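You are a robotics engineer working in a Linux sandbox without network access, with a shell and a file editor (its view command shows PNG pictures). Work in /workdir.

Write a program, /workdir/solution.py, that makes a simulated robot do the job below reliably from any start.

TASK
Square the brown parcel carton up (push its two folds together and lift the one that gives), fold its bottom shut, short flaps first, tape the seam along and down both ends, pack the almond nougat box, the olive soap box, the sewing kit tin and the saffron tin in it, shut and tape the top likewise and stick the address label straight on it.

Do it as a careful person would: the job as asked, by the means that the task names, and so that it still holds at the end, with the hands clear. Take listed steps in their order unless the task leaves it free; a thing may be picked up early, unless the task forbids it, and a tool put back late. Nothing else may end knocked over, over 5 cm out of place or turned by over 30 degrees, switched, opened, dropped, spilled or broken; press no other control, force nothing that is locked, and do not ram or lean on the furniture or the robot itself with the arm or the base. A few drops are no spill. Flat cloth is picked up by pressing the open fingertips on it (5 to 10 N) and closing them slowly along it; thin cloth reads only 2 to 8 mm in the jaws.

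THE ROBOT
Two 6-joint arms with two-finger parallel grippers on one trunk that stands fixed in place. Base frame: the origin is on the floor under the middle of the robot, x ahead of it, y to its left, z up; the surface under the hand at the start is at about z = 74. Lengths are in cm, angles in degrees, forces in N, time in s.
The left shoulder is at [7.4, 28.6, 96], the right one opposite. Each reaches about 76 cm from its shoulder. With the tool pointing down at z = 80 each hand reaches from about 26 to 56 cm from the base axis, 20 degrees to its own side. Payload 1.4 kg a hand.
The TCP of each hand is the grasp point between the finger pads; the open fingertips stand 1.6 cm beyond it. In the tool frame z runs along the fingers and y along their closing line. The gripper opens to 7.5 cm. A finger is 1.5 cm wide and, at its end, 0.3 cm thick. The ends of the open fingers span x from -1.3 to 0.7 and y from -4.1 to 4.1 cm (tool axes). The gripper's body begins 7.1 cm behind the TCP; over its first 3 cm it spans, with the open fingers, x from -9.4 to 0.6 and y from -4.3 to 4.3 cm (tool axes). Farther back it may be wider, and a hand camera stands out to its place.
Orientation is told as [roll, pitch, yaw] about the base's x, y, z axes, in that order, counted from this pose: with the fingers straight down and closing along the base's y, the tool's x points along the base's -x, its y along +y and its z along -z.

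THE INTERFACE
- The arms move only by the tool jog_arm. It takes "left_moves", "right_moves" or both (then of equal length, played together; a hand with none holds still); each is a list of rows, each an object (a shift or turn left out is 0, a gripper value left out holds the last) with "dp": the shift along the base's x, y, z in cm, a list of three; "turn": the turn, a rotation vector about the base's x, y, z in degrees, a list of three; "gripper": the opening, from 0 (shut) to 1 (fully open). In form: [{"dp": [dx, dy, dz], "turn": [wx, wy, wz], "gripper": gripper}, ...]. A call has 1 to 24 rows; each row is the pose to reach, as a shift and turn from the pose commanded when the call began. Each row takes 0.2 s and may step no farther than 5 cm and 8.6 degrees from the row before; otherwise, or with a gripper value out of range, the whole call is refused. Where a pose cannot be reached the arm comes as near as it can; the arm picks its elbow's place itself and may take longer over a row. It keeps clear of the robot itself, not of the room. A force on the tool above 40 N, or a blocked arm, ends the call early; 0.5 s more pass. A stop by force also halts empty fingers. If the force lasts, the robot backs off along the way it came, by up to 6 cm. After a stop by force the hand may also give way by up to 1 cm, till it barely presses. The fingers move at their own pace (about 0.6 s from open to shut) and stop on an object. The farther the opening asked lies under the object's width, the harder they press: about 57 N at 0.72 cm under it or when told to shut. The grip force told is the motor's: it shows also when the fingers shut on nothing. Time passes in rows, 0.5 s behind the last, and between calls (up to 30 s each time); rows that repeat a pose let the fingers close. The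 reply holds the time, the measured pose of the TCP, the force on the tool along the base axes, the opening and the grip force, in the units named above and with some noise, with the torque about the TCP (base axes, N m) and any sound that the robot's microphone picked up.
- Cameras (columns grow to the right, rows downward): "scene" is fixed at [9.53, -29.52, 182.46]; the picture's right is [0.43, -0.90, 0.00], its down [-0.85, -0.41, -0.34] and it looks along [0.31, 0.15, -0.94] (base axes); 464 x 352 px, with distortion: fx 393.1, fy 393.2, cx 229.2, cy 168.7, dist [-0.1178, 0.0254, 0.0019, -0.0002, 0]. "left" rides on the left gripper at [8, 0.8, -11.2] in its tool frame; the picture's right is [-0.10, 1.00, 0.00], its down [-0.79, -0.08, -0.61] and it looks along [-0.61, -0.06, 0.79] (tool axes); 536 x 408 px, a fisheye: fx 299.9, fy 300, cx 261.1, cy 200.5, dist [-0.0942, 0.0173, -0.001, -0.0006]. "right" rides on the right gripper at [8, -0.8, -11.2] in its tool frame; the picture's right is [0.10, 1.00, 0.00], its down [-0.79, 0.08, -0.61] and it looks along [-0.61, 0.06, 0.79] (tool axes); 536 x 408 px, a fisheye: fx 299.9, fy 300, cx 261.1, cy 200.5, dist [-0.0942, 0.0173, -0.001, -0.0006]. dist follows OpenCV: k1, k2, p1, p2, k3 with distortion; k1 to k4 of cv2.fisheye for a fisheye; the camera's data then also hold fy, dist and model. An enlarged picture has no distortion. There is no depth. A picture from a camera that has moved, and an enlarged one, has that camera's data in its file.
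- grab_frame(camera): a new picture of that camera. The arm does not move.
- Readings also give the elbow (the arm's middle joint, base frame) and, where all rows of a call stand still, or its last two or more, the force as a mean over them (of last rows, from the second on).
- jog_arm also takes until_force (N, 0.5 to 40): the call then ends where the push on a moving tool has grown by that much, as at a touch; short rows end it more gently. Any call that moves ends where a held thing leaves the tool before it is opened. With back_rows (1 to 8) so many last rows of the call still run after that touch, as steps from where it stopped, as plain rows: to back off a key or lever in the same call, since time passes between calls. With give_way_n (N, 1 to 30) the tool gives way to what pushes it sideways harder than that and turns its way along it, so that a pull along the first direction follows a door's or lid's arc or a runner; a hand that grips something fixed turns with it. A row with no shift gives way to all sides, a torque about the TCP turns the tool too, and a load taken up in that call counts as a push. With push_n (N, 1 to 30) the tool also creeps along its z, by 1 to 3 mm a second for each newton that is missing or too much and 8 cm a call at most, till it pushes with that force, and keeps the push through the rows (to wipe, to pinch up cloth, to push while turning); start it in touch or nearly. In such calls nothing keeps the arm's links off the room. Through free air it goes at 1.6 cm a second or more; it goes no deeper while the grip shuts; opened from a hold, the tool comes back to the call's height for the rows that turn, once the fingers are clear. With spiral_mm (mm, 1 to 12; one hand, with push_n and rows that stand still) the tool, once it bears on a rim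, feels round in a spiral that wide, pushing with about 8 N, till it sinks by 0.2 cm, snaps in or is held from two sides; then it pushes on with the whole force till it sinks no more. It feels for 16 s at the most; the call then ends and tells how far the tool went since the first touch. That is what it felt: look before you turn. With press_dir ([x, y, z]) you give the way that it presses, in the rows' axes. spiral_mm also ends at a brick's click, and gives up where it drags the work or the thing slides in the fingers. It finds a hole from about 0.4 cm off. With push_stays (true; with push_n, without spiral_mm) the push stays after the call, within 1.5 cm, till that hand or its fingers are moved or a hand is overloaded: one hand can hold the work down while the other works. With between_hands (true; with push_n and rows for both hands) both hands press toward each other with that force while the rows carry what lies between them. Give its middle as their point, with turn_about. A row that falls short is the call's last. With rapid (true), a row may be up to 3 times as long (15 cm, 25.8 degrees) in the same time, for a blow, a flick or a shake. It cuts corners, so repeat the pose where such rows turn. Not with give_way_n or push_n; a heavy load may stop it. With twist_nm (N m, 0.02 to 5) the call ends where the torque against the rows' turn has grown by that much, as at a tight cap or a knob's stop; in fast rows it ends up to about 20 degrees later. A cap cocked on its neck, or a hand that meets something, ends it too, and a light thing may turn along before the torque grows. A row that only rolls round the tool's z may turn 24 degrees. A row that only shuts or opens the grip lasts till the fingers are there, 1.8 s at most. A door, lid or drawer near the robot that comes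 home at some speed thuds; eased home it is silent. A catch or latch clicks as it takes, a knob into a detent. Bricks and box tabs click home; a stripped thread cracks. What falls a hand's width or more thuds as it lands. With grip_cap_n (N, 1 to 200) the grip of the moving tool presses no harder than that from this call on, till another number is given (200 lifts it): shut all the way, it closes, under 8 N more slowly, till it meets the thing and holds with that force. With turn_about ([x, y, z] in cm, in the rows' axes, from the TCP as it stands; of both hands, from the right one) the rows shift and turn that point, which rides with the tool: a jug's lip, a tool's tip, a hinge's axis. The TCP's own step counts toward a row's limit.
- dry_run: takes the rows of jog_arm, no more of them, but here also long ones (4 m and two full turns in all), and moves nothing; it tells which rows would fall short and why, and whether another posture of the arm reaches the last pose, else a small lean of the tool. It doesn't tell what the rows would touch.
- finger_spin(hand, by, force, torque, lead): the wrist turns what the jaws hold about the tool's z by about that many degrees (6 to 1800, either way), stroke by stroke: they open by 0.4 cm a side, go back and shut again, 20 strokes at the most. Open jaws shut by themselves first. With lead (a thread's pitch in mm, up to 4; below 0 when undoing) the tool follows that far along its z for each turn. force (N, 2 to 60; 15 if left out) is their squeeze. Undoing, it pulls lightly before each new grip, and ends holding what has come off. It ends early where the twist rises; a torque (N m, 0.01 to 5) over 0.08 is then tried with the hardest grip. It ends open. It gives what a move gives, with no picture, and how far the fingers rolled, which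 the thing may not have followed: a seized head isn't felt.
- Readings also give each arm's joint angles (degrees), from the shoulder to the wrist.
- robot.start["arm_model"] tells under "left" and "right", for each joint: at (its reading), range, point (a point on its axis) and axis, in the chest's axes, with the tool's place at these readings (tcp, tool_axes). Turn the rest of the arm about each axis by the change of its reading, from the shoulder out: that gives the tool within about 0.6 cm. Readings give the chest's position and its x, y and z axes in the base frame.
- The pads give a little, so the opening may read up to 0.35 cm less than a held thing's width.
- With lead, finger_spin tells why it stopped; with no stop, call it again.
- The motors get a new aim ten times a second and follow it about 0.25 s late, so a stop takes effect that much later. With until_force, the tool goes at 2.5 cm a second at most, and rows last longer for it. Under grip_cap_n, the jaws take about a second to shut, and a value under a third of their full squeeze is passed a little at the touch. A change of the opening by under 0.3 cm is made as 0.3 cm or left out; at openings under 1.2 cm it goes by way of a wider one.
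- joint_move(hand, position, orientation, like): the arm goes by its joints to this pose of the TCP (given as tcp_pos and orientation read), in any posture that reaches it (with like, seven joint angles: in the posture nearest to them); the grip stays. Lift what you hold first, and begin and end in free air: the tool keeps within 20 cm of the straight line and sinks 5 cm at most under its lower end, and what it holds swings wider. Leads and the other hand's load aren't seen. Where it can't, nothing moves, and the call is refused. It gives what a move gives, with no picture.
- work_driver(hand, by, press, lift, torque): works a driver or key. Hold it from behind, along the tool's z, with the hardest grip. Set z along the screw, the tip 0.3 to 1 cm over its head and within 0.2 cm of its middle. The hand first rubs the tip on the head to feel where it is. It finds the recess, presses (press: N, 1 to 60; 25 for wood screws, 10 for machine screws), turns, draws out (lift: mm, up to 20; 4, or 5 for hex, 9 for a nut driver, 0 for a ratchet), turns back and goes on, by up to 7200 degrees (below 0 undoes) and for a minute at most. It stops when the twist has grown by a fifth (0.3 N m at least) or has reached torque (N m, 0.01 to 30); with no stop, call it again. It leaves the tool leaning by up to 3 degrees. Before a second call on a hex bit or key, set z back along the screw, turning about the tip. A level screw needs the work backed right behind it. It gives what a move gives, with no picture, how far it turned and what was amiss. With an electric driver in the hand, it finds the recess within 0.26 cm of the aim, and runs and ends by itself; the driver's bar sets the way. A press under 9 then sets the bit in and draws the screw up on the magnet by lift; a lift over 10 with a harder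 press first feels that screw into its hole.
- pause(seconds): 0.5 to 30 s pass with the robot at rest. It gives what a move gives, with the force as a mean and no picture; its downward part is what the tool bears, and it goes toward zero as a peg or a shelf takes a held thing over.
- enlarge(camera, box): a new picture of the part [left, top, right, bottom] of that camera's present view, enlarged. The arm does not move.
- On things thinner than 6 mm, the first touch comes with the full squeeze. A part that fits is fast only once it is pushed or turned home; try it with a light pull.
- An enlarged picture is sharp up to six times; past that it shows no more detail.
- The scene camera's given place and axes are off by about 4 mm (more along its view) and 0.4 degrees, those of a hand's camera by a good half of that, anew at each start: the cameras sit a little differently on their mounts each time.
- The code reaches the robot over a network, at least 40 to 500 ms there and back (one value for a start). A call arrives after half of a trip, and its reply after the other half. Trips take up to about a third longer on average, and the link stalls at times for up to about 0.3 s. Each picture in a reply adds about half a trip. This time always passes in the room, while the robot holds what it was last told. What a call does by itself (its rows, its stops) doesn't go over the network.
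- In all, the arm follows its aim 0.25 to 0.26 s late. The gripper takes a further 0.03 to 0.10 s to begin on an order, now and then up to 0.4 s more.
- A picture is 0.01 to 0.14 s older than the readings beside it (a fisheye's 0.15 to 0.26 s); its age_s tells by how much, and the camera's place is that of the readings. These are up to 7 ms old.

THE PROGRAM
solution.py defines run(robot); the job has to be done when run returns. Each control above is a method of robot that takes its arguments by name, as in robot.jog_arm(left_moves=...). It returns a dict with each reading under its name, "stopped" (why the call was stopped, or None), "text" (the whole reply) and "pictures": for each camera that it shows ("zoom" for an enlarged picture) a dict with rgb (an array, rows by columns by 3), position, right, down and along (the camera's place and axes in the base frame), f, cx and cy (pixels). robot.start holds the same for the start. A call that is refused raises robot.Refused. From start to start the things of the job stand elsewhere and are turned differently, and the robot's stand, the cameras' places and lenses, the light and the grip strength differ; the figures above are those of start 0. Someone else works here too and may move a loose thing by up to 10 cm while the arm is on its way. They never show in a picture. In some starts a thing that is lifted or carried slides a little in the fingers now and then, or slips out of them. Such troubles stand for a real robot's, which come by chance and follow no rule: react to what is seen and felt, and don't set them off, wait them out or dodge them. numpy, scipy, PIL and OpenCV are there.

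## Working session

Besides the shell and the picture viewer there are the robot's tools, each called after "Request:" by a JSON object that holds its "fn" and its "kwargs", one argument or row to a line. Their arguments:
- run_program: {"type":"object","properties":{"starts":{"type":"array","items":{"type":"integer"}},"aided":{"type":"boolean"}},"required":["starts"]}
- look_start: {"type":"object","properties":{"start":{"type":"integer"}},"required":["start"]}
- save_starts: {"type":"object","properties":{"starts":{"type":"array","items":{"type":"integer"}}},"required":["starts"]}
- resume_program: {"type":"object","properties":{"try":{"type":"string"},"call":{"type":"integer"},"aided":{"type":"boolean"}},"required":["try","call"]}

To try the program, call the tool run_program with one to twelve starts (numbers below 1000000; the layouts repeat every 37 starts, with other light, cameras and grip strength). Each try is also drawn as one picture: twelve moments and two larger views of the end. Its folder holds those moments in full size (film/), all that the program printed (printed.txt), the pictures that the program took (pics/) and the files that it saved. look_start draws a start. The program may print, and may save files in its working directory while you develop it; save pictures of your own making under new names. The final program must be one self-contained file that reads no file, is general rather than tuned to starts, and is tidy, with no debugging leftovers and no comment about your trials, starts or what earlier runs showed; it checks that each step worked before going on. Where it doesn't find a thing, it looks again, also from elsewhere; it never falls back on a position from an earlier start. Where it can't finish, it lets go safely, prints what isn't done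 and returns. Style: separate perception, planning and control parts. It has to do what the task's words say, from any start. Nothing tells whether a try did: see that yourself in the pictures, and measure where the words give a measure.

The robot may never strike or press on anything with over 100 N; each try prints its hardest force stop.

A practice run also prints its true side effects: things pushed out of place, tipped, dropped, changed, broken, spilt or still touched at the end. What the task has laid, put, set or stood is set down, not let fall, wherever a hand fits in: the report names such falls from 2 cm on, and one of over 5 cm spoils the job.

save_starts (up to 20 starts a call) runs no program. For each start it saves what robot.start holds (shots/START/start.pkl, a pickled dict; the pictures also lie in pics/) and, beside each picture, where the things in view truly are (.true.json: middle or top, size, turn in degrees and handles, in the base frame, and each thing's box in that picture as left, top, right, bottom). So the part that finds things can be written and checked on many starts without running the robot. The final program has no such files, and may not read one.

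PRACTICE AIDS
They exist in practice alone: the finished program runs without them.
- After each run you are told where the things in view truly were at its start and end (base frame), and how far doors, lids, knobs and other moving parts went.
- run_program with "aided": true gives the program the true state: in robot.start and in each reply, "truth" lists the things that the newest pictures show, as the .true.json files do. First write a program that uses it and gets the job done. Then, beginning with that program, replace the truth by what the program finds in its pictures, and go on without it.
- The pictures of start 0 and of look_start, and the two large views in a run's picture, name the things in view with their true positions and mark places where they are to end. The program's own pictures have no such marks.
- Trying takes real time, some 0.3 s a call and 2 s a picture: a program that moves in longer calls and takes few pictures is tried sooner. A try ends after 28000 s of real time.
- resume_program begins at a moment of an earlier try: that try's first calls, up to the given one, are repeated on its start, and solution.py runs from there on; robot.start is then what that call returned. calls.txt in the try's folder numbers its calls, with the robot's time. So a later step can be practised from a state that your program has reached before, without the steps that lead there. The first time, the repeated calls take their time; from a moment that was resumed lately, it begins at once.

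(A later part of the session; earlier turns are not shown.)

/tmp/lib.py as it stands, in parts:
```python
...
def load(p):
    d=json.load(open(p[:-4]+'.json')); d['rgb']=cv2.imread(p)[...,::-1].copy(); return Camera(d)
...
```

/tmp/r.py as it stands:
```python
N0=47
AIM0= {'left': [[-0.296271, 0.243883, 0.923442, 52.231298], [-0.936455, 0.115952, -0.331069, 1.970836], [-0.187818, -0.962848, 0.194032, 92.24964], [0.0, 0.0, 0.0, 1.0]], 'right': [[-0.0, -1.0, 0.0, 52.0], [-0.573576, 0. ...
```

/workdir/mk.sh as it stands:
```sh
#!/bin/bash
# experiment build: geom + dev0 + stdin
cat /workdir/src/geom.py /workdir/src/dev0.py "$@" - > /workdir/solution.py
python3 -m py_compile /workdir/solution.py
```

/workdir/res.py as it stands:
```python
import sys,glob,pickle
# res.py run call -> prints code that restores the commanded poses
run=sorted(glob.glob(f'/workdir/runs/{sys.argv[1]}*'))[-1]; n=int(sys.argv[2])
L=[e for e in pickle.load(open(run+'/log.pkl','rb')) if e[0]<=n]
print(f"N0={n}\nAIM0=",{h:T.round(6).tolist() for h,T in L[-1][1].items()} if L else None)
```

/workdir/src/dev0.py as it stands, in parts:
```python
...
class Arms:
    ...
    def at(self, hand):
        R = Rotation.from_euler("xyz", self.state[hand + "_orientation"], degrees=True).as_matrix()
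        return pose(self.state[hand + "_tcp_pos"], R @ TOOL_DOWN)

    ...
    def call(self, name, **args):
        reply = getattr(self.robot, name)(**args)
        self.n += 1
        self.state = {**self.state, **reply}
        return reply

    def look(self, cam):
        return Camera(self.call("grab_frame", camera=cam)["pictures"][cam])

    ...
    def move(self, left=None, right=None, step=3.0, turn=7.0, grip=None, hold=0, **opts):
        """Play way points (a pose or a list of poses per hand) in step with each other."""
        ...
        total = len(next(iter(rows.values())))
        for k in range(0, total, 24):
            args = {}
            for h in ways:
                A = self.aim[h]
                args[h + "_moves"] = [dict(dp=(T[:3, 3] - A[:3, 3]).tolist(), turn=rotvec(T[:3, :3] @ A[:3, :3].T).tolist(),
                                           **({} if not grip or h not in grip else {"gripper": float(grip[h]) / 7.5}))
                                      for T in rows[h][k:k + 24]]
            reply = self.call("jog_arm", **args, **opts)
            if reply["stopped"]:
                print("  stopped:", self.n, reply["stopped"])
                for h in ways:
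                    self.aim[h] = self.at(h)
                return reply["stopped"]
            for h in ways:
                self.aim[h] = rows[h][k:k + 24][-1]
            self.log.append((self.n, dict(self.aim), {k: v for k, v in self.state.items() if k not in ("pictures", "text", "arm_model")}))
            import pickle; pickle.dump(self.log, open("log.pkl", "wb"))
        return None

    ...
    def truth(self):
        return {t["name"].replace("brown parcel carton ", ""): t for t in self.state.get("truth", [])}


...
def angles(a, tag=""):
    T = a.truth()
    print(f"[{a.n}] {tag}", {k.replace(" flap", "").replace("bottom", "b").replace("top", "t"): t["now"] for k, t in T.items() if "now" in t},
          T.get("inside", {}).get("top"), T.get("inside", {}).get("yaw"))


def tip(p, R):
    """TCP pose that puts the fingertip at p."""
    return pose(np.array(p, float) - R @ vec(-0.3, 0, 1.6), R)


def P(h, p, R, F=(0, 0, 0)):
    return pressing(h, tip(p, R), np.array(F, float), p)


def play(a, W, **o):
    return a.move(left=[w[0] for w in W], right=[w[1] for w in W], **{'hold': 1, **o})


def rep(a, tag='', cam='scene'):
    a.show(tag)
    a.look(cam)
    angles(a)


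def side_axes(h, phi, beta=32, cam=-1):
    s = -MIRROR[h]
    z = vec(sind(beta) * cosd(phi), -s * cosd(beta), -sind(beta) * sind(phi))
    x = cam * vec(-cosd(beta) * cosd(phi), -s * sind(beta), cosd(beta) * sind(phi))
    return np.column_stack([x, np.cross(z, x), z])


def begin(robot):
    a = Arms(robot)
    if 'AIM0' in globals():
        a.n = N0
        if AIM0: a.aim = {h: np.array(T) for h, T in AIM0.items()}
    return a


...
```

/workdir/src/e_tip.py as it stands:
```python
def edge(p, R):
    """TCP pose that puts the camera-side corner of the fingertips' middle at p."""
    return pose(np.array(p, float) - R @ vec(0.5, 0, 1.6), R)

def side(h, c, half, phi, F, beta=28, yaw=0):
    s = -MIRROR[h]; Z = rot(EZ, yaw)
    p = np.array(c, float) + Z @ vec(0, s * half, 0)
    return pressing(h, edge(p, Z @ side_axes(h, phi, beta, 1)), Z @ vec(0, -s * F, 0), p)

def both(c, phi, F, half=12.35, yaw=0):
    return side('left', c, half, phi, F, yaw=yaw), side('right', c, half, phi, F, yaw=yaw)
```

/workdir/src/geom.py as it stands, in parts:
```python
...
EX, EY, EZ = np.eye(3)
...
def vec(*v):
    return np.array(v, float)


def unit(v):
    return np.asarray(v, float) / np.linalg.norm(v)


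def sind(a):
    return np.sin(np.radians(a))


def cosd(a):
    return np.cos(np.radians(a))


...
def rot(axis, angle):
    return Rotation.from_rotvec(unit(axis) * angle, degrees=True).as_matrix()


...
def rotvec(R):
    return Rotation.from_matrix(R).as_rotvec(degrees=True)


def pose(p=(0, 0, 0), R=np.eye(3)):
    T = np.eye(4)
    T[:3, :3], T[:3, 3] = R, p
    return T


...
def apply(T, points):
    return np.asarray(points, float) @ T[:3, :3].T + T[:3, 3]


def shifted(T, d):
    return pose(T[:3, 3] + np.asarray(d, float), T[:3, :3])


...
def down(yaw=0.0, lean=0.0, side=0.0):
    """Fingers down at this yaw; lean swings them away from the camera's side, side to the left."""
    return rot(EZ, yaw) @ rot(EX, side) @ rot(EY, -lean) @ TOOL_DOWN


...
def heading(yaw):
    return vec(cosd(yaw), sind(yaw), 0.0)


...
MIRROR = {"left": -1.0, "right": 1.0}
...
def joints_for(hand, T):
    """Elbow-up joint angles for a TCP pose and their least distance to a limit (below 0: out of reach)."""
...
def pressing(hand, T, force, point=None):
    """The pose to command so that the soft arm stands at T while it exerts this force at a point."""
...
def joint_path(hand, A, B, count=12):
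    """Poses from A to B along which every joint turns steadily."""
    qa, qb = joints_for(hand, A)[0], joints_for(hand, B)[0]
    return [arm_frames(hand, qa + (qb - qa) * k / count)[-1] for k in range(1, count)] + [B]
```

```bash
cd /workdir
python3 - <<'EOF'
import re
s=open('/workdir/src/dev0.py').read()
s=s.replace('''            reply = self.call("jog_arm", **args, **opts)
''','''            t0 = self.state["time_s"]
            reply = self.call("jog_arm", **args, **opts)
            nr = len(next(iter(args.values())))
            if not reply["stopped"] and reply["time_s"] - t0 < 0.2 * nr + 0.45: print("  !! SHORT call", self.n, nr, round(reply["time_s"] - t0, 1))
''')
s+='''

def dry(a, **ways):
    args = {h + "_moves": [dict(dp=(T[:3, 3] - a.aim[h][:3, 3]).tolist(), turn=rotvec(T[:3, :3] @ a.aim[h][:3, :3].T).tolist()) for T in w] for h, w in ways.items()}
    r = a.robot.dry_run(**args); a.n += 1
    print('dry:', r['text'][:600])
'''
open('/workdir/src/dev0.py','w').write(s)
import pickle
d=pickle.load(open('/workdir/shots/7/start.pkl','rb')); print([j['range'] for j in d['arm_model']['left']['joints']] if 'joints' in d['arm_model']['left'] else d['arm_model']['left'])
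EOF
python3 res.py 028_start10 15 > /tmp/r.py; ./mk.sh /tmp/r.py src/e_tip.py <<'EOF'
def run(robot):
    a=begin(robot)
    c=vec(42,0.1,84)
    for F in (0,10):
        W=[both(c+vec(0,0,6),p,F) for p in range(20,121,5)]
        dry(a,left=[w[0] for w in W]); dry(a,right=[w[1] for w in W])
        for w in W[::4]: print(np.round(joints_for('left',w[0])[0]),np.round(joints_for('right',w[1])[0]))
EOF
```

```text
{'at': [-23.93, 6.4, 0.0, 103.54, 70.22, 90.61, -23.83], 'range': [[-148.0, 173.0], [-88.0, 118.0], [0.0, 0.0], [2.0, 175.0], [-88.0, 88.0], [2.0, 178.0], [-118.0, 118.0]], 'point': [[6.0, 30.0, -4.09], [7.83, 30.81, 0.0], [7.83, 30.81, 0.0], [10.52, 32.0, 26.24], [33.44, 42.17, 23.52], [37.03, 43.77, 16.11], [33.4, 42.2, 12.59]], 'axis': [[0.0, 0.0, -1.0], [-0.4056, 0.9141, 0.0], [0.0, 0.0, 0.0], [-0.4056, 0.9141, 0.0], [-0.4056, 0.9141, 0.0], [0.9141, 0.4056, -0.0029], [0.0069, -0.0086, 0.9999]], 'slides': [False, False, False, False, False, False, False], 'tcp': [28.91, 42.3, -0.48], 'tool_axes': [[-1.0, -0.0017, 0.0069], [-0.0016, 1.0, 0.0086], [-0.0069, 0.0086, -0.9999]]}
```

Request:
{"fn": "resume_program", "kwargs": {
  "try": "028_start10",
  "call": 15
}}

```text
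start 10: the program ran to its end; ended at 37 s after 4 calls; force stops 0; side effects: parcel right is still touched; parcel left is still touched; parcel kit is still touched; picture: runs/040_start10/film.png
truly, at the start (base frame, cm): almond nougat box middle [34.5, -34.9, 75.3], turned -104.0 degrees; brown parcel carton inside top [45.1, 9.9, 82.8], turned -90.0 degrees; olive soap box middle [30.1, -21.5, 75.7], turned -97.0 degrees; sewing kit tin middle [45.3, -25.1, 75.2], turned -86.0 degrees; saffron tin middle [55.6, -36.8, 75.2], turned -65.0 degrees; address label middle [42.2, 49.2, 81.5], turned -95.0 degrees; brown parcel carton back bottom flap middle [40.3, -7.1, 75.2], turned to 0.0 degrees (shut 90.0, open 0.0); label feeder middle [44.8, 49.0, 77.7], turned -95.0 degrees; brown parcel carton back wall middle [49.7, -7.1, 75.2], turned to 178.0 degrees (shut 90.0, open 0.0); red tape gun middle [41.8, 32.2, 76.9], turned 0.0 degrees; brown parcel carton back top flap middle [59.0, -7.0, 75.2], turned to 0.0 degrees (shut 90.0, open 0.0); softener insert middle [37.5, -48.6, 75.9], turned -87.0 degrees; liquid detergent gate middle [50.0, -49.0, 76.8], turned -85.0 degrees; brown parcel carton front bottom flap middle [40.2, 9.9, 74.2], turned to 0.0 degrees (shut 90.0, open 0.0); brown parcel carton left bottom flap middle [40.5, 13.4, 74.9], turned to 0.0 degrees (shut 90.0, open 0.0); carton leaflet middle [73.1, -3.3, 87.3], turned -91.0 degrees
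truly, at the end (base frame, cm): almond nougat box middle [34.5, -34.9, 75.3], turned -104.0 degrees; olive soap box middle [30.1, -21.5, 75.7], turned -97.0 degrees; sewing kit tin middle [45.5, -25.0, 75.2], turned -86.0 degrees; saffron tin middle [55.6, -36.8, 75.2], turned -65.0 degrees; address label middle [42.2, 49.2, 81.5], turned -95.0 degrees; brown parcel carton left wall middle [42.9, 12.6, 82.9], turned to 88.4 degrees (shut 90.0, open 0.0); brown parcel carton right wall middle [43.8, -11.7, 83.2], turned to 88.4 degrees (shut 90.0, open 0.0); brown parcel carton right bottom flap middle [34.8, -12.1, 83.2], turned to -0.0 degrees (shut 90.0, open 0.0); brown parcel carton left bottom flap middle [33.9, 12.3, 82.9], turned to -0.0 degrees (shut 90.0, open 0.0); brown parcel carton left top flap middle [51.9, 12.9, 82.9], turned to -0.0 degrees (shut 90.0, open 0.0); brown parcel carton right top flap middle [52.8, -11.4, 83.2], turned to -0.0 degrees (shut 90.0, open 0.0); brown parcel carton back wall middle [43.4, 0.3, 91.7], turned to 91.6 degrees (shut 90.0, open 0.0); brown parcel carton back bottom flap middle [34.0, 0.0, 91.7], turned to 0.2 degrees (shut 90.0, open 0.0); brown parcel carton back top flap middle [52.7, 0.7, 91.7], turned to 0.2 degrees (shut 90.0, open 0.0); brown parcel carton front bottom flap middle [34.0, 0.2, 74.3], turned to 0.0 degrees (shut 90.0, open 0.0); red tape gun middle [41.8, 32.2, 76.9], turned 0.0 degrees
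truly, parts that move: brown parcel carton back bottom flap turns from 90 (shut) to 0 (open) degrees: 0 at the start, 0 to 0.2 on the way, 0.2 at the end; brown parcel carton back wall turns from 90 (shut) to 0 (open) degrees: 178 at the start, 91.6 to 178 on the way, 91.6 at the end; brown parcel carton back top flap turns from 90 (shut) to 0 (open) degrees: 0 at the start, 0 to 0.2 on the way, 0.2 at the end; brown parcel carton front bottom flap turns from 90 (shut) to 0 (open) degrees: 0 at the start, 0 to 0 on the way, 0 at the end; brown parcel carton left bottom flap turns from 90 (shut) to 0 (open) degrees: 0 at the start, 0 to 0 on the way, -0 at the end; brown parcel carton left wall turns from 90 (shut) to 0 (open) degrees: 88.4 at the start, 88.4 to 88.4 on the way, 88.4 at the end; brown parcel carton right wall turns from 90 (shut) to 0 (open) degrees: 88.4 at the start, 88.4 to 88.4 on the way, 88.4 at the end; brown parcel carton right bottom flap turns from 90 (shut) to 0 (open) degrees: -0 at the start, -0 to -0 on the way, -0 at the end
dry: every row is in reach
dry: every row is in reach
[ -2.  34. 140. -63.  27.  89.] [ -1.  34. 140. -64.  27.  89.]
[ -1.  28. 135. -31.  27.  88.] [ -1.  28. 135. -32.  27.  88.]
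[ -1.  27. 126.  -1.  27.  87.] [ -1.  27. 126.  -2.  27.  88.]
[ -1.  31. 115.  26.  28.  87.] [ -1.  31. 115.  26.  28.  88.]
[ -1.  38. 103.  51.  28.  87.] [ -1.  38. 103.  51.  28.  88.]
[-1. 47. 91. 74. 29. 88.] [-1. 46. 92. 74. 28. 88.]
dry: every row is in reach
dry: every row is in reach
[  1.  34. 140. -63.  24.  89.] [  1.  34. 140. -64.  24.  89.]
[  1.  28. 135. -31.  24.  88.] [  1.  28. 135. -32.  25.  88.]
[  1.  27. 126.  -1.  25.  87.] [  1.  27. 126.  -2.  25.  88.]
[  1.  31. 115.  26.  25.  87.] [  2.  31. 115.  26.  25.  88.]
[  1.  38. 103.  51.  26.  87.] [  2.  38. 103.  51.  26.  88.]
[ 1. 47. 91. 74. 26. 88.] [ 2. 47. 92. 74. 26. 88.]
```

```bash
cd /workdir; cat > src/e_square.py <<'EOF'
def put(R, local, p):
    return pose(np.array(p, float) - R @ np.array(local, float), R)

def gap(a):
    return np.linalg.norm(apply(a.at('left'),(0,0,1.6))-apply(a.at('right'),(0,0,1.6)))

def sq(X,YL,YE,t,f,dn=0,side=None):
    L=vec(X,YL+(YE-YL)*np.clip((t-35)/50,0,1),74); c=L+vec(0,-24-17*cosd(t),17*sind(t)+.5); e=unit(c-L)
    R=down(0,8+min(t,100)*.1,np.interp(t,(0,50,100,130,170),(0,5,-35,-35,-10)) if side is None else side)
    return P('left',L+.4*EY,down(0,8,-22-np.clip(t-30,0,70)*.4),f*e-1.5*EZ),pressing('right',put(R,(-.3,.6,0),c),-f*e-dn*EZ,c)

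def square(a, L0, yaw0, X, YL, YE):
    u0=heading(yaw0-90)
    R0=down(yaw0,8,0)
    hi=lambda h: pose(np.r_[a.at(h)[:2,3],max(94,a.at(h)[2,3])],a.at(h)[:3,:3])
    a.move(left=[hi('left'),tip(L0-1.5*u0+16*EZ,R0),tip(L0-1.5*u0+6*EZ,R0)],right=[hi('right'),tip(L0+42*u0+16*EZ,R0),tip(L0+42*u0+6*EZ,R0)],grip={'left':0,'right':0},hold=1,step=4)
    a.move(left=tip(L0-1.5*u0-.5*EZ,R0),right=tip(L0+42*u0-.5*EZ,R0),hold=1,step=1.5)
    H=7
    def flat(s,f,h,lean):
        yaw=yaw0*(1-s); L=L0+s*(vec(X,YL,74)-L0); e=unit(heading(yaw-90)*41+h*EZ)
        return P('left',L-.4*e,down(yaw,8,-lean),f*e-2*EZ),P('right',L+41.5*e,down(yaw,8,0),-f*e)
    play(a,[flat(0,0,0,0),flat(0,8,0,0),flat(0,8,H,0)]+[flat(s,8,H,22*s*s) for s in (.25,.5,.75,1)],step=1.5)
    g0=gap(a); f0=8
    for f in (11,14,17,20,23,26,29,32,35):
        play(a,[flat(1,f,H,22)],step=1.5,hold=1); g=gap(a); print(f,round(g-g0,2),end='; ')
        if g<g0-.6: break
        g0=g
    rep(a,'pushed')
    play(a,[sq(X,YL,YE,t,f) for t,f in ((27,min(f,20)),(33,10),(40,6),(50,4))]+[sq(X,YL,YE,t,3 if t<90 else 1.5,np.interp(t,(80,100),(0,3))) for t in range(55,101,5)],step=2); rep(a,'100')

def start_truth(a):
    T=a.truth()
    c=T['inside']; yaw=c['yaw']+90
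    L=np.r_[c['top'][:2],74]+4.5*heading(yaw)+12*heading(yaw+90)
    return L,yaw,T['red tape gun']['centre'][1]
EOF
./mk.sh src/e_tip.py src/e_square.py <<'EOF'
def run(robot):
    a=begin(robot)
    L0,yaw0,gy=start_truth(a); X=42; YL=min(gy-15,13); YE=min(gy-24.5,12)
    square(a,L0,yaw0,X,YL,YE)
    A=a.aim['left']
    a.move(left=[shifted(A,(0,4,2)),shifted(A,(-2,9,10)),pose((34,YE+22,96),down(0,0,-20))],hold=0); rep(a,'left off')
    a.move(right=[sq(X,YE,YE,t,0,3)[1] for t in range(105,166,5)],step=2,hold=2); rep(a,'165')
    a.move(right=[sq(X,YE,YE,t,0,0)[1] for t in range(160,79,-10)],step=2,hold=1); rep(a,'80')
    a.move(right=shifted(a.aim['right'],(0,-8,6)),hold=1); rep(a,'off')
    a.call('pause',seconds=10); rep(a,'10 s')
EOF
```

```text
(no output)
```

Request:
{"fn": "run_program", "kwargs": {
  "starts": [7,32],
  "aided": true
}}

```text
start 7: the program ran to its end; ended at 44 s after 21 calls; force stops 1, the hardest at 40 N; side effects: none; picture: runs/041_start7/film.png
truly, at the start (base frame, cm): brown parcel carton middle [46.0, 4.5, 74.2], turned -90.0 degrees; almond nougat box middle [60.4, -43.7, 75.3], turned -1.0 degrees; brown parcel carton inside top [41.5, 4.5, 82.8], turned -90.0 degrees; olive soap box middle [39.0, -31.2, 75.7], turned -88.0 degrees; sewing kit tin middle [51.2, -30.5, 75.2], turned -71.0 degrees; saffron tin middle [36.4, -46.7, 75.2], turned -98.0 degrees; address label middle [50.5, 42.5, 81.5], turned -90.0 degrees; drawer front panel middle [38.3, -70.0, 77.6], turned -90.0 degrees; softener insert middle [42.5, -53.6, 75.9], turned -87.0 degrees; label feeder middle [53.1, 42.5, 77.7], turned -90.0 degrees; liquid detergent gate middle [55.0, -54.0, 76.8], turned -85.0 degrees; red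 tape gun middle [49.4, 26.5, 76.9], turned 0.0 degrees; soap drawer body middle [54.6, -70.0, 76.4], turned -90.0 degrees; bleach insert middle [41.5, -85.9, 75.9], turned -94.0 degrees; brown parcel carton left bottom flap middle [37.0, 8.0, 74.9], turned to 0.0 degrees (shut 90.0, open 0.0); brown parcel carton left wall middle [46.0, 8.0, 74.9], turned to 2.0 degrees (shut 90.0, open 0.0)
truly, at the end (base frame, cm): brown parcel carton middle [42.8, -2.1, 74.2], turned -93.0 degrees; almond nougat box middle [60.4, -43.7, 75.3], turned -1.0 degrees; brown parcel carton inside top [38.4, -1.9, 82.8], turned -93.0 degrees; olive soap box middle [39.0, -31.2, 75.7], turned -88.0 degrees; sewing kit tin middle [51.2, -30.5, 75.2], turned -71.0 degrees; saffron tin middle [36.4, -46.7, 75.2], turned -98.0 degrees; address label middle [50.5, 42.5, 81.5], turned -90.0 degrees; brown parcel carton back wall middle [41.9, -18.6, 78.5], turned to 166.5 degrees (shut 90.0, open 0.0); brown parcel carton right wall middle [41.7, -22.4, 76.2], turned to 13.5 degrees (shut 90.0, open 0.0); brown parcel carton right top flap middle [50.7, -22.9, 76.1], turned to -0.4 degrees (shut 90.0, open 0.0); brown parcel carton back top flap middle [51.3, -19.1, 78.5], turned to 0.1 degrees (shut 90.0, open 0.0); brown parcel carton right bottom flap middle [32.7, -21.9, 76.1], turned to -0.2 degrees (shut 90.0, open 0.0); brown parcel carton back bottom flap middle [32.6, -18.1, 78.5], turned to 0.0 degrees (shut 90.0, open 0.0); red tape gun middle [49.4, 26.5, 76.9], turned 0.0 degrees; brown parcel carton left bottom flap middle [34.1, 2.2, 76.5], turned to -0.0 degrees (shut 90.0, open 0.0); softener insert middle [42.5, -53.6, 75.9], turned -87.0 degrees
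truly, parts that move: brown parcel carton left bottom flap turns from 90 (shut) to 0 (open) degrees: 0 at the start, -0.1 to 0 on the way, -0 at the end; brown parcel carton left wall turns from 90 (shut) to 0 (open) degrees: 2 at the start, 2 to 38.5 on the way, 13.5 at the end; brown parcel carton right wall turns from 90 (shut) to 0 (open) degrees: 2 at the start, 2 to 38.5 on the way, 13.5 at the end; brown parcel carton back wall turns from 90 (shut) to 0 (open) degrees: 178 at the start, 141.5 to 178 on the way, 166.5 at the end; brown parcel carton right bottom flap turns from 90 (shut) to 0 (open) degrees: -0 at the start, -0.2 to -0 on the way, -0.2 at the end; brown parcel carton left top flap turns from 90 (shut) to 0 (open) degrees: 0 at the start, 0 to 0 on the way, 0 at the end; brown parcel carton back bottom flap turns from 90 (shut) to 0 (open) degrees: 0 at the start, -0.1 to 0 on the way, 0 at the end; brown parcel carton back top flap turns from 90 (shut) to 0 (open) degrees: 0 at the start, 0 to 0.1 on the way, 0.1 at the end
; 20 -0.19; 23 -1.0; [8] pushed | l [42.8 11.4 76.3] e[ 1.5  8.9 -5. ] r[21. -1.  9.] F[ 0. 20. -1.] o0.0 | r [ 40.6 -27.2  82.3] e[ 0.6 -8.3 -1.1] r[-19.  -1.  -3.] F[  0. -18.   4.] o0.0
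[9]  {'left wall': 25.2, 'right wall': 25.2, 'back wall': 154.8, 'left b': -0.1, 'left t': -0.0, 'right b': -0.0, 'back b': -0.1, 'back t': -0.0, 'front b': 0.1} [37.9, 0.1, 83.0] -93.0
  stopped: 10 stopped in row 15 (left hand): the force on the tool passed its limit at 40 N (the readings are from after the stop); the commanded pose is now the measured one
[10] 100 | l [43.5  8.8 76. ] e[0. 0. 0.] r[0. 0. 0.] F[-2.  2.  3.] o0.0 | r [ 41.1 -26.9  91. ] e[0. 0. 0.] r[0. 0. 0.] F[ 1. -0.  1.] o0.0
[11]  {'left wall': 38.5, 'right wall': 38.5, 'back wall': 141.5, 'left b': -0.1, 'left t': -0.0, 'right b': -0.0, 'back b': -0.1, 'back t': -0.0, 'front b': 0.4} [38.7, -2.3, 84.4] -93.0
[12] left off | l [33.5 23.7 95.5] e[-0.5 -0.3 -0.5] r[-1.  1.  0.] F[-5.  0. -2.] o0.0 | r [ 41.1 -26.6  90.9] e[ 0.   0.4 -0.1] r[ 1. -0.  0.] F[2. 1. 0.] o0.0
[13]  {'back wall': 166.2, 'right wall': 13.8, 'back b': 0.0, 'back t': 0.1, 'right b': -0.2, 'left b': -0.0, 'front b': 0.8, 'left wall': 13.8} [38.3, -2.2, 82.8] -93.0
[14] 165 | l [33.6 23.8 95.6] e[-0.4 -0.2 -0.4] r[-1.  1.  0.] F[-0. -1.  0.] o0.0 | r [41.4 -6.1 78.4] e[0.3 0.2 0.3] r[ 1. -1.  0.] F[1. 0. 2.] o0.0
[15]  {'left wall': 2.8, 'front b': 0.4, 'left b': -0.0, 'front t': 0.2, 'back wall': 177.2, 'left t': 0.0, 'back b': 0.0, 'right wall': 2.8, 'back t': 0.1} [38.4, -1.1, 83.7] -93.0
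[16] 80 | l [33.6 23.8 95.6] e[-0.4 -0.2 -0.4] r[-1.  1.  0.] F[-1. -1. -0.] o0.0 | r [ 41.8 -24.9  91.1] e[ 0.1  0.7 -0.3] r[ 2. -1.  0.] F[ 2.  2. -0.] o0.0
[17]  {'back wall': 166.5, 'right wall': 13.5, 'back t': 0.1, 'back b': 0.0, 'right b': -0.2, 'left b': -0.0, 'front t': 0.2, 'front b': 0.4} [38.4, -1.9, 82.8] -93.0
[18] off | l [33.7 23.8 95.6] e[-0.3 -0.2 -0.3] r[-1.  1.  0.] F[ 0. -0. -0.] o0.0 | r [ 41.8 -32.6  97.1] e[ 0.   0.9 -0.3] r[ 2. -0.  0.] F[-0.  0. -1.] o0.0
[19]  {'back wall': 166.5, 'right wall': 13.5, 'back t': 0.1, 'right b': -0.2, 'back b': 0.0, 'left b': -0.0, 'left wall': 13.5} [38.4, -1.9, 82.8] -93.0
[20] 10 s | l [33.7 23.8 95.7] e[-0.3 -0.2 -0.3] r[-1.  1.  0.] F[-0.  0. -1.] o0.0 | r [ 41.8 -32.6  97.1] e[ 0.1  0.9 -0.2] r[ 2. -0.  0.] F[-0.  1. -1.] o0.0
[21]  {'back wall': 166.5, 'right wall': 13.5, 'back t': 0.1, 'right b': -0.2, 'back b': 0.0, 'left b': -0.0, 'left wall': 13.5} [38.4, -1.9, 82.8] -93.0

start 32: the program ran to its end; ended at 45 s after 23 calls; force stops 1, the hardest at 40 N; side effects: none; picture: runs/041_start32/film.png
truly, at the start (base frame, cm): almond nougat box middle [35.7, -38.6, 75.3], turned 91.0 degrees; brown parcel carton inside top [37.1, 5.4, 82.8], turned -93.0 degrees; olive soap box middle [32.4, -29.5, 75.7], turned -89.0 degrees; sewing kit tin middle [48.5, -35.8, 75.2], turned 171.0 degrees; saffron tin middle [57.5, -47.8, 75.2], turned 175.0 degrees; address label middle [48.5, 41.2, 81.5], turned -89.0 degrees; brown parcel carton left bottom flap middle [32.7, 9.1, 74.9], turned to 0.0 degrees (shut 90.0, open 0.0); brown parcel carton front bottom flap middle [32.2, 5.6, 74.2], turned to 0.0 degrees (shut 90.0, open 0.0); brown parcel carton left wall middle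 [41.7, 8.6, 74.9], turned to 2.0 degrees (shut 90.0, open 0.0); brown parcel carton left top flap middle [50.7, 8.2, 74.9], turned to 0.0 degrees (shut 90.0, open 0.0); brown parcel carton front top flap middle [50.9, 4.7, 74.2], turned to 0.0 degrees (shut 90.0, open 0.0); brown parcel carton back bottom flap middle [31.3, -11.4, 75.2], turned to 0.0 degrees (shut 90.0, open 0.0); brown parcel carton back wall middle [40.7, -11.8, 75.2], turned to 178.0 degrees (shut 90.0, open 0.0); red tape gun middle [45.4, 25.9, 76.9], turned 2.0 degrees; brown parcel carton back top flap middle [50.1, -12.3, 75.2], turned to 0.0 degrees (shut 90.0, open 0.0); softener insert middle [37.5, -53.6, 75.9], turned -87.0 degrees
truly, at the end (base frame, cm): brown parcel carton middle [42.4, -1.5, 74.3], turned -92.0 degrees; almond nougat box middle [35.7, -38.6, 75.3], turned 91.0 degrees; brown parcel carton inside top [38.0, -1.3, 83.0], turned -92.0 degrees; olive soap box middle [32.4, -29.6, 75.7], turned -89.0 degrees; sewing kit tin middle [48.5, -35.8, 75.2], turned 171.0 degrees; saffron tin middle [57.5, -47.8, 75.2], turned 175.0 degrees; address label middle [48.5, 41.2, 81.5], turned -89.0 degrees; brown parcel carton right wall middle [41.8, -21.8, 76.3], turned to 13.0 degrees (shut 90.0, open 0.0); brown parcel carton back wall middle [41.9, -18.0, 78.6], turned to 167.0 degrees (shut 90.0, open 0.0); red tape gun middle [45.4, 25.9, 76.9], turned 2.0 degrees; brown parcel carton right top flap middle [50.8, -22.1, 76.2], turned to -0.3 degrees (shut 90.0, open 0.0); brown parcel carton right bottom flap middle [32.8, -21.5, 76.4], turned to -0.3 degrees (shut 90.0, open 0.0); brown parcel carton back top flap middle [51.3, -18.3, 78.5], turned to -0.0 degrees (shut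 90.0, open 0.0); brown parcel carton back bottom flap middle [32.5, -17.7, 78.7], turned to 0.1 degrees (shut 90.0, open 0.0); brown parcel carton left bottom flap middle [33.6, 2.6, 76.6], turned to -0.0 degrees (shut 90.0, open 0.0); softener insert middle [37.5, -53.6, 75.9], turned -87.0 degrees
truly, parts that move: brown parcel carton left bottom flap turns from 90 (shut) to 0 (open) degrees: 0 at the start, -0.1 to 0 on the way, -0 at the end; brown parcel carton front bottom flap turns from 90 (shut) to 0 (open) degrees: 0 at the start, 0 to 1.1 on the way, 0.4 at the end; brown parcel carton left wall turns from 90 (shut) to 0 (open) degrees: 2 at the start, 2 to 47.8 on the way, 13 at the end; brown parcel carton left top flap turns from 90 (shut) to 0 (open) degrees: 0 at the start, -0.1 to 0 on the way, -0.1 at the end; brown parcel carton front top flap turns from 90 (shut) to 0 (open) degrees: 0 at the start, 0 to 0.4 on the way, 0.4 at the end; brown parcel carton back bottom flap turns from 90 (shut) to 0 (open) degrees: 0 at the start, 0 to 0.1 on the way, 0.1 at the end; brown parcel carton back wall turns from 90 (shut) to 0 (open) degrees: 178 at the start, 132.2 to 178 on the way, 167 at the end; brown parcel carton back top flap turns from 90 (shut) to 0 (open) degrees: 0 at the start, -0.1 to 0 on the way, -0 at the end
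11 -0.21; 14 -0.2; 17 -0.2; 20 -0.21; 23 -0.18; 26 -0.22; 29 -1.35; [10] pushed | l [42.4 10.5 76.3] e[ 1.6 11.  -7.3] r[27.  0. 12.] F[ 3. 25. -2.] o0.0 | r [ 40.8 -27.5  82.9] e[  1.6 -10.6  -1.1] r[-24.  -4.  -3.] F[  1. -24.   9.] o0.0
[11]  {'left wall': 29.2, 'left b': -0.1, 'back wall': 150.9, 'right b': -0.1, 'left t': -0.1, 'back b': -0.0, 'front b': 1.1, 'back t': -0.1, 'front t': 0.1} [37.8, -0.9, 83.1] -93.0
  stopped: 12 stopped in row 16 (left hand): the force on the tool passed its limit at 40 N (the readings are from after the stop); the commanded pose is now the measured one
[12] 100 | l [42.7  7.9 75.5] e[0. 0. 0.] r[0. 0. 0.] F[ 1. -0. -1.] o0.0 | r [ 41.3 -27.4  90. ] e[0. 0. 0.] r[0. 0. 0.] F[ 1. -2.  1.] o0.0
[13]  {'left wall': 47.8, 'left b': -0.1, 'back wall': 132.2, 'right b': -0.1, 'left t': -0.1, 'back b': -0.0, 'front b': 1.1, 'back t': -0.1, 'front t': 0.1} [38.3, -4.0, 83.6] -93.0
[14] left off | l [33.8 23.  95.8] e[-0.2 -0.4 -0.2] r[-0.  1. -0.] F[-0. -2. -2.] o0.0 | r [ 41.2 -26.9  89.9] e[-0.1  0.4 -0.1] r[1. 0. 0.] F[ 0. -1.  1.] o0.0
[15]  {'back wall': 164.7, 'back b': 0.1, 'back t': -0.0, 'left b': -0.0, 'left wall': 15.3, 'front b': 0.8, 'front t': 0.4} [38.1, -2.4, 82.9] -92.0
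[16] 165 | l [33.8 23.1 95.9] e[-0.2 -0.3 -0.1] r[-0.  1.  0.] F[-1.  0. -0.] o0.0 | r [41.3 -6.5 78.6] e[0.1 0.4 0.4] r[ 1. -1.  0.] F[2. 1. 2.] o0.0
[17]  {'left wall': 2.0, 'front b': 0.4, 'back wall': 178.0, 'front t': 0.4, 'left b': -0.0, 'left t': -0.1, 'back b': 0.1, 'back t': -0.0} [38.0, -0.6, 83.8] -92.0
[18] 80 | l [33.8 23.1 96. ] e[-0.2 -0.3 -0. ] r[-0.  1.  0.] F[ 2. -0. -0.] o0.0 | r [ 41.9 -25.4  91.1] e[ 0.2  0.7 -0.3] r[2. 0. 0.] F[-1.  0. -0.] o0.0
[19]  {'back wall': 167.0, 'back t': -0.0, 'back b': 0.1, 'left b': -0.0, 'left wall': 13.0, 'front t': 0.4, 'front b': 0.4} [38.0, -1.3, 83.0] -92.0
[20] off | l [33.8 23.1 96. ] e[-0.2 -0.3 -0. ] r[-0.  1.  0.] F[ 0. -0. -2.] o0.0 | r [ 41.8 -33.3  96.7] e[ 0.1  0.8 -0.6] r[2. 0. 0.] F[ 1. -0. -2.] o0.0
[21]  {'back wall': 167.0, 'back t': -0.0, 'back b': 0.1, 'left b': -0.0, 'left wall': 13.0, 'front b': 0.4} [38.0, -1.3, 83.0] -92.0
[22] 10 s | l [33.8 23.1 96. ] e[-0.2 -0.3 -0. ] r[-0.  0.  0.] F[ 0.  0. -1.] o0.0 | r [ 41.8 -33.4  96.8] e[ 0.1  0.8 -0.6] r[2. 0. 0.] F[-0.  0.  0.] o0.0
[23]  {'back wall': 167.0, 'back t': -0.0, 'back b': 0.1, 'left b': -0.0, 'left wall': 13.0, 'front b': 0.4} [38.0, -1.3, 83.0] -92.0
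```

```bash
cd /workdir
python3 - <<'EOF'
s=open('/workdir/src/e_square.py').read()
s=s.replace("np.clip((t-35)/50,0,1)","np.clip((t-50)/45,0,1)")
s=s.replace("P('left',L+.4*EY,down(0,8,-22-np.clip(t-30,0,70)*.4),f*e-1.5*EZ)","P('left',L+.4*EY+np.interp(t,(35,50),(0,1.3))*EZ,down(0,8,-22-np.clip(t-30,0,70)*.4),f*e-np.interp(t,(30,40),(1.5,0))*EZ)")
open('/workdir/src/e_square.py','w').write(s)
EOF
python3 res.py 041_start7 9 > /tmp/r.py
./mk.sh /tmp/r.py src/e_tip.py src/e_square.py <<'EOF'
def run(robot):
    a=begin(robot)
    X=42; YL=11.5; YE=2
    play(a,[sq(X,YL,YE,t,f) for t,f in ((27,20),(33,10),(40,6),(50,4))]+[sq(X,YL,YE,t,3 if t<90 else 1.5,np.interp(t,(80,100),(0,3))) for t in range(55,101,5)],step=2); rep(a,'100')
    A=a.aim['left']
    a.move(left=[shifted(A,(0,4,2)),shifted(A,(-2,9,10)),pose((34,YE+22,96),down(0,0,-20))],hold=0); rep(a,'left off')
    a.move(right=[sq(X,YE,YE,t,0,3)[1] for t in range(105,166,5)],step=2,hold=2); rep(a,'165')
    a.move(right=[sq(X,YE,YE,t,0,0)[1] for t in range(160,79,-10)],step=2,hold=1); rep(a,'80')
    a.move(right=shifted(a.aim['right'],(0,-8,6)),hold=1); rep(a,'off')
    a.call('pause',seconds=10); rep(a,'10 s')
EOF
python3 - <<'EOF'
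s=open('/workdir/src/dev0.py').read()
s=s.replace('''t["now"] for k, t in T.items() if "now" in t}''','''t["now"] for k, t in T.items() if "now" in t and (abs(t["now"]) > 3 and "back wall" not in k)}''')
open('/workdir/src/dev0.py','w').write(s)
EOF
```

```text
(no output)
```

Request:
{"fn": "resume_program", "kwargs": {
  "try": "041_start7",
  "call": 9,
  "aided": true
}}

```text
start 7: the program ran to its end; ended at 44 s after 12 calls; force stops 0; side effects: none; picture: runs/042_start7/film.png
truly, at the start (base frame, cm): brown parcel carton middle [46.0, 4.5, 74.2], turned -90.0 degrees; almond nougat box middle [60.4, -43.7, 75.3], turned -1.0 degrees; brown parcel carton inside top [41.5, 4.5, 82.8], turned -90.0 degrees; olive soap box middle [39.0, -31.2, 75.7], turned -88.0 degrees; sewing kit tin middle [51.2, -30.5, 75.2], turned -71.0 degrees; saffron tin middle [36.4, -46.7, 75.2], turned -98.0 degrees; address label middle [50.5, 42.5, 81.5], turned -90.0 degrees; drawer front panel middle [38.3, -70.0, 77.6], turned -90.0 degrees; softener insert middle [42.5, -53.6, 75.9], turned -87.0 degrees; label feeder middle [53.1, 42.5, 77.7], turned -90.0 degrees; liquid detergent gate middle [55.0, -54.0, 76.8], turned -85.0 degrees; red tape gun middle [49.4, 26.5, 76.9], turned 0.0 degrees; soap drawer body middle [54.6, -70.0, 76.4], turned -90.0 degrees; bleach insert middle [41.5, -85.9, 75.9], turned -94.0 degrees; brown parcel carton left bottom flap middle [37.0, 8.0, 74.9], turned to 0.0 degrees (shut 90.0, open 0.0); brown parcel carton left wall middle [46.0, 8.0, 74.9], turned to 2.0 degrees (shut 90.0, open 0.0)
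truly, at the end (base frame, cm): brown parcel carton middle [42.3, -2.9, 74.2], turned -89.0 degrees; almond nougat box middle [60.4, -43.7, 75.3], turned -1.0 degrees; brown parcel carton inside top [37.9, -2.9, 82.8], turned -89.0 degrees; olive soap box middle [39.0, -31.2, 75.7], turned -88.0 degrees; sewing kit tin middle [51.2, -30.5, 75.2], turned -71.0 degrees; saffron tin middle [36.4, -46.7, 75.2], turned -98.0 degrees; address label middle [50.5, 42.5, 81.5], turned -90.0 degrees; brown parcel carton left bottom flap middle [33.1, 7.6, 82.8], turned to -0.1 degrees (shut 90.0, open 0.0); brown parcel carton right wall middle [42.6, -16.6, 82.7], turned to 79.4 degrees (shut 90.0, open 0.0); brown parcel carton left wall middle [42.1, 7.8, 82.8], turned to 79.4 degrees (shut 90.0, open 0.0); brown parcel carton right bottom flap middle [33.6, -16.8, 82.7], turned to -0.0 degrees (shut 90.0, open 0.0); brown parcel carton right top flap middle [51.6, -16.4, 82.7], turned to -0.1 degrees (shut 90.0, open 0.0); red tape gun middle [49.4, 26.5, 76.9], turned 0.0 degrees; brown parcel carton left top flap middle [51.1, 7.9, 82.8], turned to -0.0 degrees (shut 90.0, open 0.0); brown parcel carton back wall middle [42.4, -6.0, 91.3], turned to 100.6 degrees (shut 90.0, open 0.0); brown parcel carton back bottom flap middle [33.0, -6.1, 91.3], turned to -0.0 degrees (shut 90.0, open 0.0)
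truly, parts that move: brown parcel carton left bottom flap turns from 90 (shut) to 0 (open) degrees: 0 at the start, -0.1 to 0 on the way, -0.1 at the end; brown parcel carton left wall turns from 90 (shut) to 0 (open) degrees: 2 at the start, 2 to 135 on the way, 79.4 at the end; brown parcel carton right wall turns from 90 (shut) to 0 (open) degrees: 2 at the start, 2 to 135 on the way, 79.4 at the end; brown parcel carton back wall turns from 90 (shut) to 0 (open) degrees: 178 at the start, 45 to 178 on the way, 100.6 at the end; brown parcel carton right bottom flap turns from 90 (shut) to 0 (open) degrees: -0 at the start, -0 to -0 on the way, -0 at the end; brown parcel carton left top flap turns from 90 (shut) to 0 (open) degrees: 0 at the start, 0 to 0 on the way, -0 at the end; brown parcel carton back bottom flap turns from 90 (shut) to 0 (open) degrees: 0 at the start, -0.1 to 0 on the way, -0 at the end; brown parcel carton back top flap turns from 90 (shut) to 0 (open) degrees: 0 at the start, 0 to 0 on the way, 0 at the end
[10] 100 | l [42.   4.6 75.9] e[ 0.4  1.5 -1.1] r[4. 0. 2.] F[ 1.  3. -1.] o0.0 | r [ 41.4 -20.4  92. ] e[-0.1 -1.7  1.8] r[-4.  0.  1.] F[-2. -4.  4.] o0.0
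[11]  {'left wall': 88.5, 'right wall': 88.5, 'back wall': 91.5, 'left b': -0.1, 'left t': -0.0, 'right b': -0.0, 'right t': -0.1, 'back b': -0.1, 'back t': -0.0} [37.9, -8.2, 83.0] -90.0
[12] left off | l [33.8 23.9 95.6] e[-0.2 -0.1 -0.4] r[-0.  1.  0.] F[4. 0. 0.] o0.0 | r [ 41.4 -20.3  92. ] e[-0.1 -1.7  1.7] r[-4.  0.  1.] F[-2. -2.  4.] o0.0
[13]  {'right wall': 87.4, 'back wall': 92.6, 'right b': -0.0, 'right t': -0.1, 'back b': -0.0, 'back t': 0.0, 'front b': 0.1, 'left b': -0.1, 'left wall': 87.4} [37.5, -8.0, 82.8] -89.0
[14] 165 | l [33.8 23.9 95.6] e[-0.2 -0.1 -0.4] r[-0.  1.  0.] F[-0. -0. -1.] o0.0 | r [41.8 -8.3 82.3] e[ 0.6 -1.9  4.2] r[-6. -3.  1.] F[ 1.  1. 16.] o0.0
[15]  {'right wall': 135.0, 'right b': -0.0, 'right t': -0.1, 'front b': 0.1, 'back wall': 45.0, 'back b': -0.0, 'left b': -0.1, 'left wall': 135.0, 'back t': 0.0} [37.8, -3.5, 82.8] -89.0
[16] 80 | l [33.8 23.9 95.6] e[-0.2 -0.1 -0.4] r[-0.  0.  0.] F[-0. -1. -1.] o0.0 | r [ 41.7 -25.5  91.3] e[-0.   0.  -0.1] r[-0.  0. -0.] F[2. 1. 1.] o0.0
[17]  {'right wall': 79.5, 'right b': -0.0, 'back wall': 100.5, 'left b': -0.1, 'back b': -0.0, 'back t': 0.0, 'left wall': 79.5, 'left t': -0.0} [37.9, -2.9, 82.8] -89.0
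[18] off | l [33.8 23.9 95.6] e[-0.2 -0.1 -0.4] r[-0.  0.  0.] F[-1.  1. -1.] o0.0 | r [ 41.7 -33.2  97.2] e[-0.1  0.3 -0.2] r[-0.  0. -0.] F[ 0.  1. -2.] o0.0
[19]  {'left b': -0.1, 'right wall': 79.4, 'left wall': 79.4, 'right b': -0.0, 'right t': -0.1, 'left t': -0.0, 'back wall': 100.6, 'back b': -0.0} [37.9, -2.9, 82.8] -89.0
[20] 10 s | l [33.9 23.9 95.6] e[-0.1 -0.1 -0.4] r[-0.  0.  0.] F[ 1. -1. -1.] o0.0 | r [ 41.7 -33.3  97.2] e[-0.   0.3 -0.1] r[-0.  0. -0.] F[ 0.  1. -0.] o0.0
[21]  {'left b': -0.1, 'right wall': 79.4, 'left wall': 79.4, 'right b': -0.0, 'right t': -0.1, 'left t': -0.0, 'back wall': 100.6, 'back b': -0.0} [37.9, -2.9, 82.8] -89.0
```

```bash
cd /workdir
cat > src/e_tip.py <<'EOF'
def side(h, c, half, phi, F, beta=32, yaw=0, cam=-1):
    s = -MIRROR[h]; Z = rot(EZ, yaw)
    p = np.array(c, float) + Z @ vec(0, s * half, 0)
    R = Z @ side_axes(h, phi, beta, cam)
    return pressing(h, pose(p - R @ vec(.5 if cam>0 else -1.0, 0, 1.6), R), Z @ vec(0, -s * F, 0), p)

def both(c, phi, F, half=12.35, **k):
    return side('left', c, half, phi, F, **k), side('right', c, half, phi, F, **k)

def jgo(a, left=None, right=None, **o):
    W={h:joint_path(h,a.aim[h],T) for h,T in (('left',left),('right',right)) if T is not None}
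    return a.move(**W,**{'turn':8.3,'step':4.5,**o})

def walls(a):
    T=a.truth(); return {k:(T[k]['centre'],T[k].get('now'),T[k].get('tilt')) for k in ('left wall','right wall','back wall','front wall') if k in T}
EOF
python3 res.py 042_start7 21 > /tmp/r.py
./mk.sh /tmp/r.py src/e_tip.py <<'EOF'
def run(robot):
    a=begin(robot)
    c=vec(42.35,-4.4,82.8)
    jgo(a,*both(c+6*EZ,35,0,18),grip={'left':7.5,'right':7.5})
    play(a,[both(c,35,0,15),both(c,35,0),both(c,35,7)],step=1.5,hold=2); rep(a,'squeezed'); a.look('left'); a.look('right')
    play(a,[both(c+4*EZ,35,7)],step=1.5,hold=2); rep(a,'lifted')
    for p0 in (35,65,95):
        play(a,[both(c+np.interp(p,(35,65,125),(4,9.5,7))*EZ,p,7) for p in range(p0+5,p0+31,5)],step=1.5,hold=2); rep(a,f'phi {p0+30}'); print(walls(a))
    a.look('left'); a.look('right')
EOF
```

```text
(no output)
```

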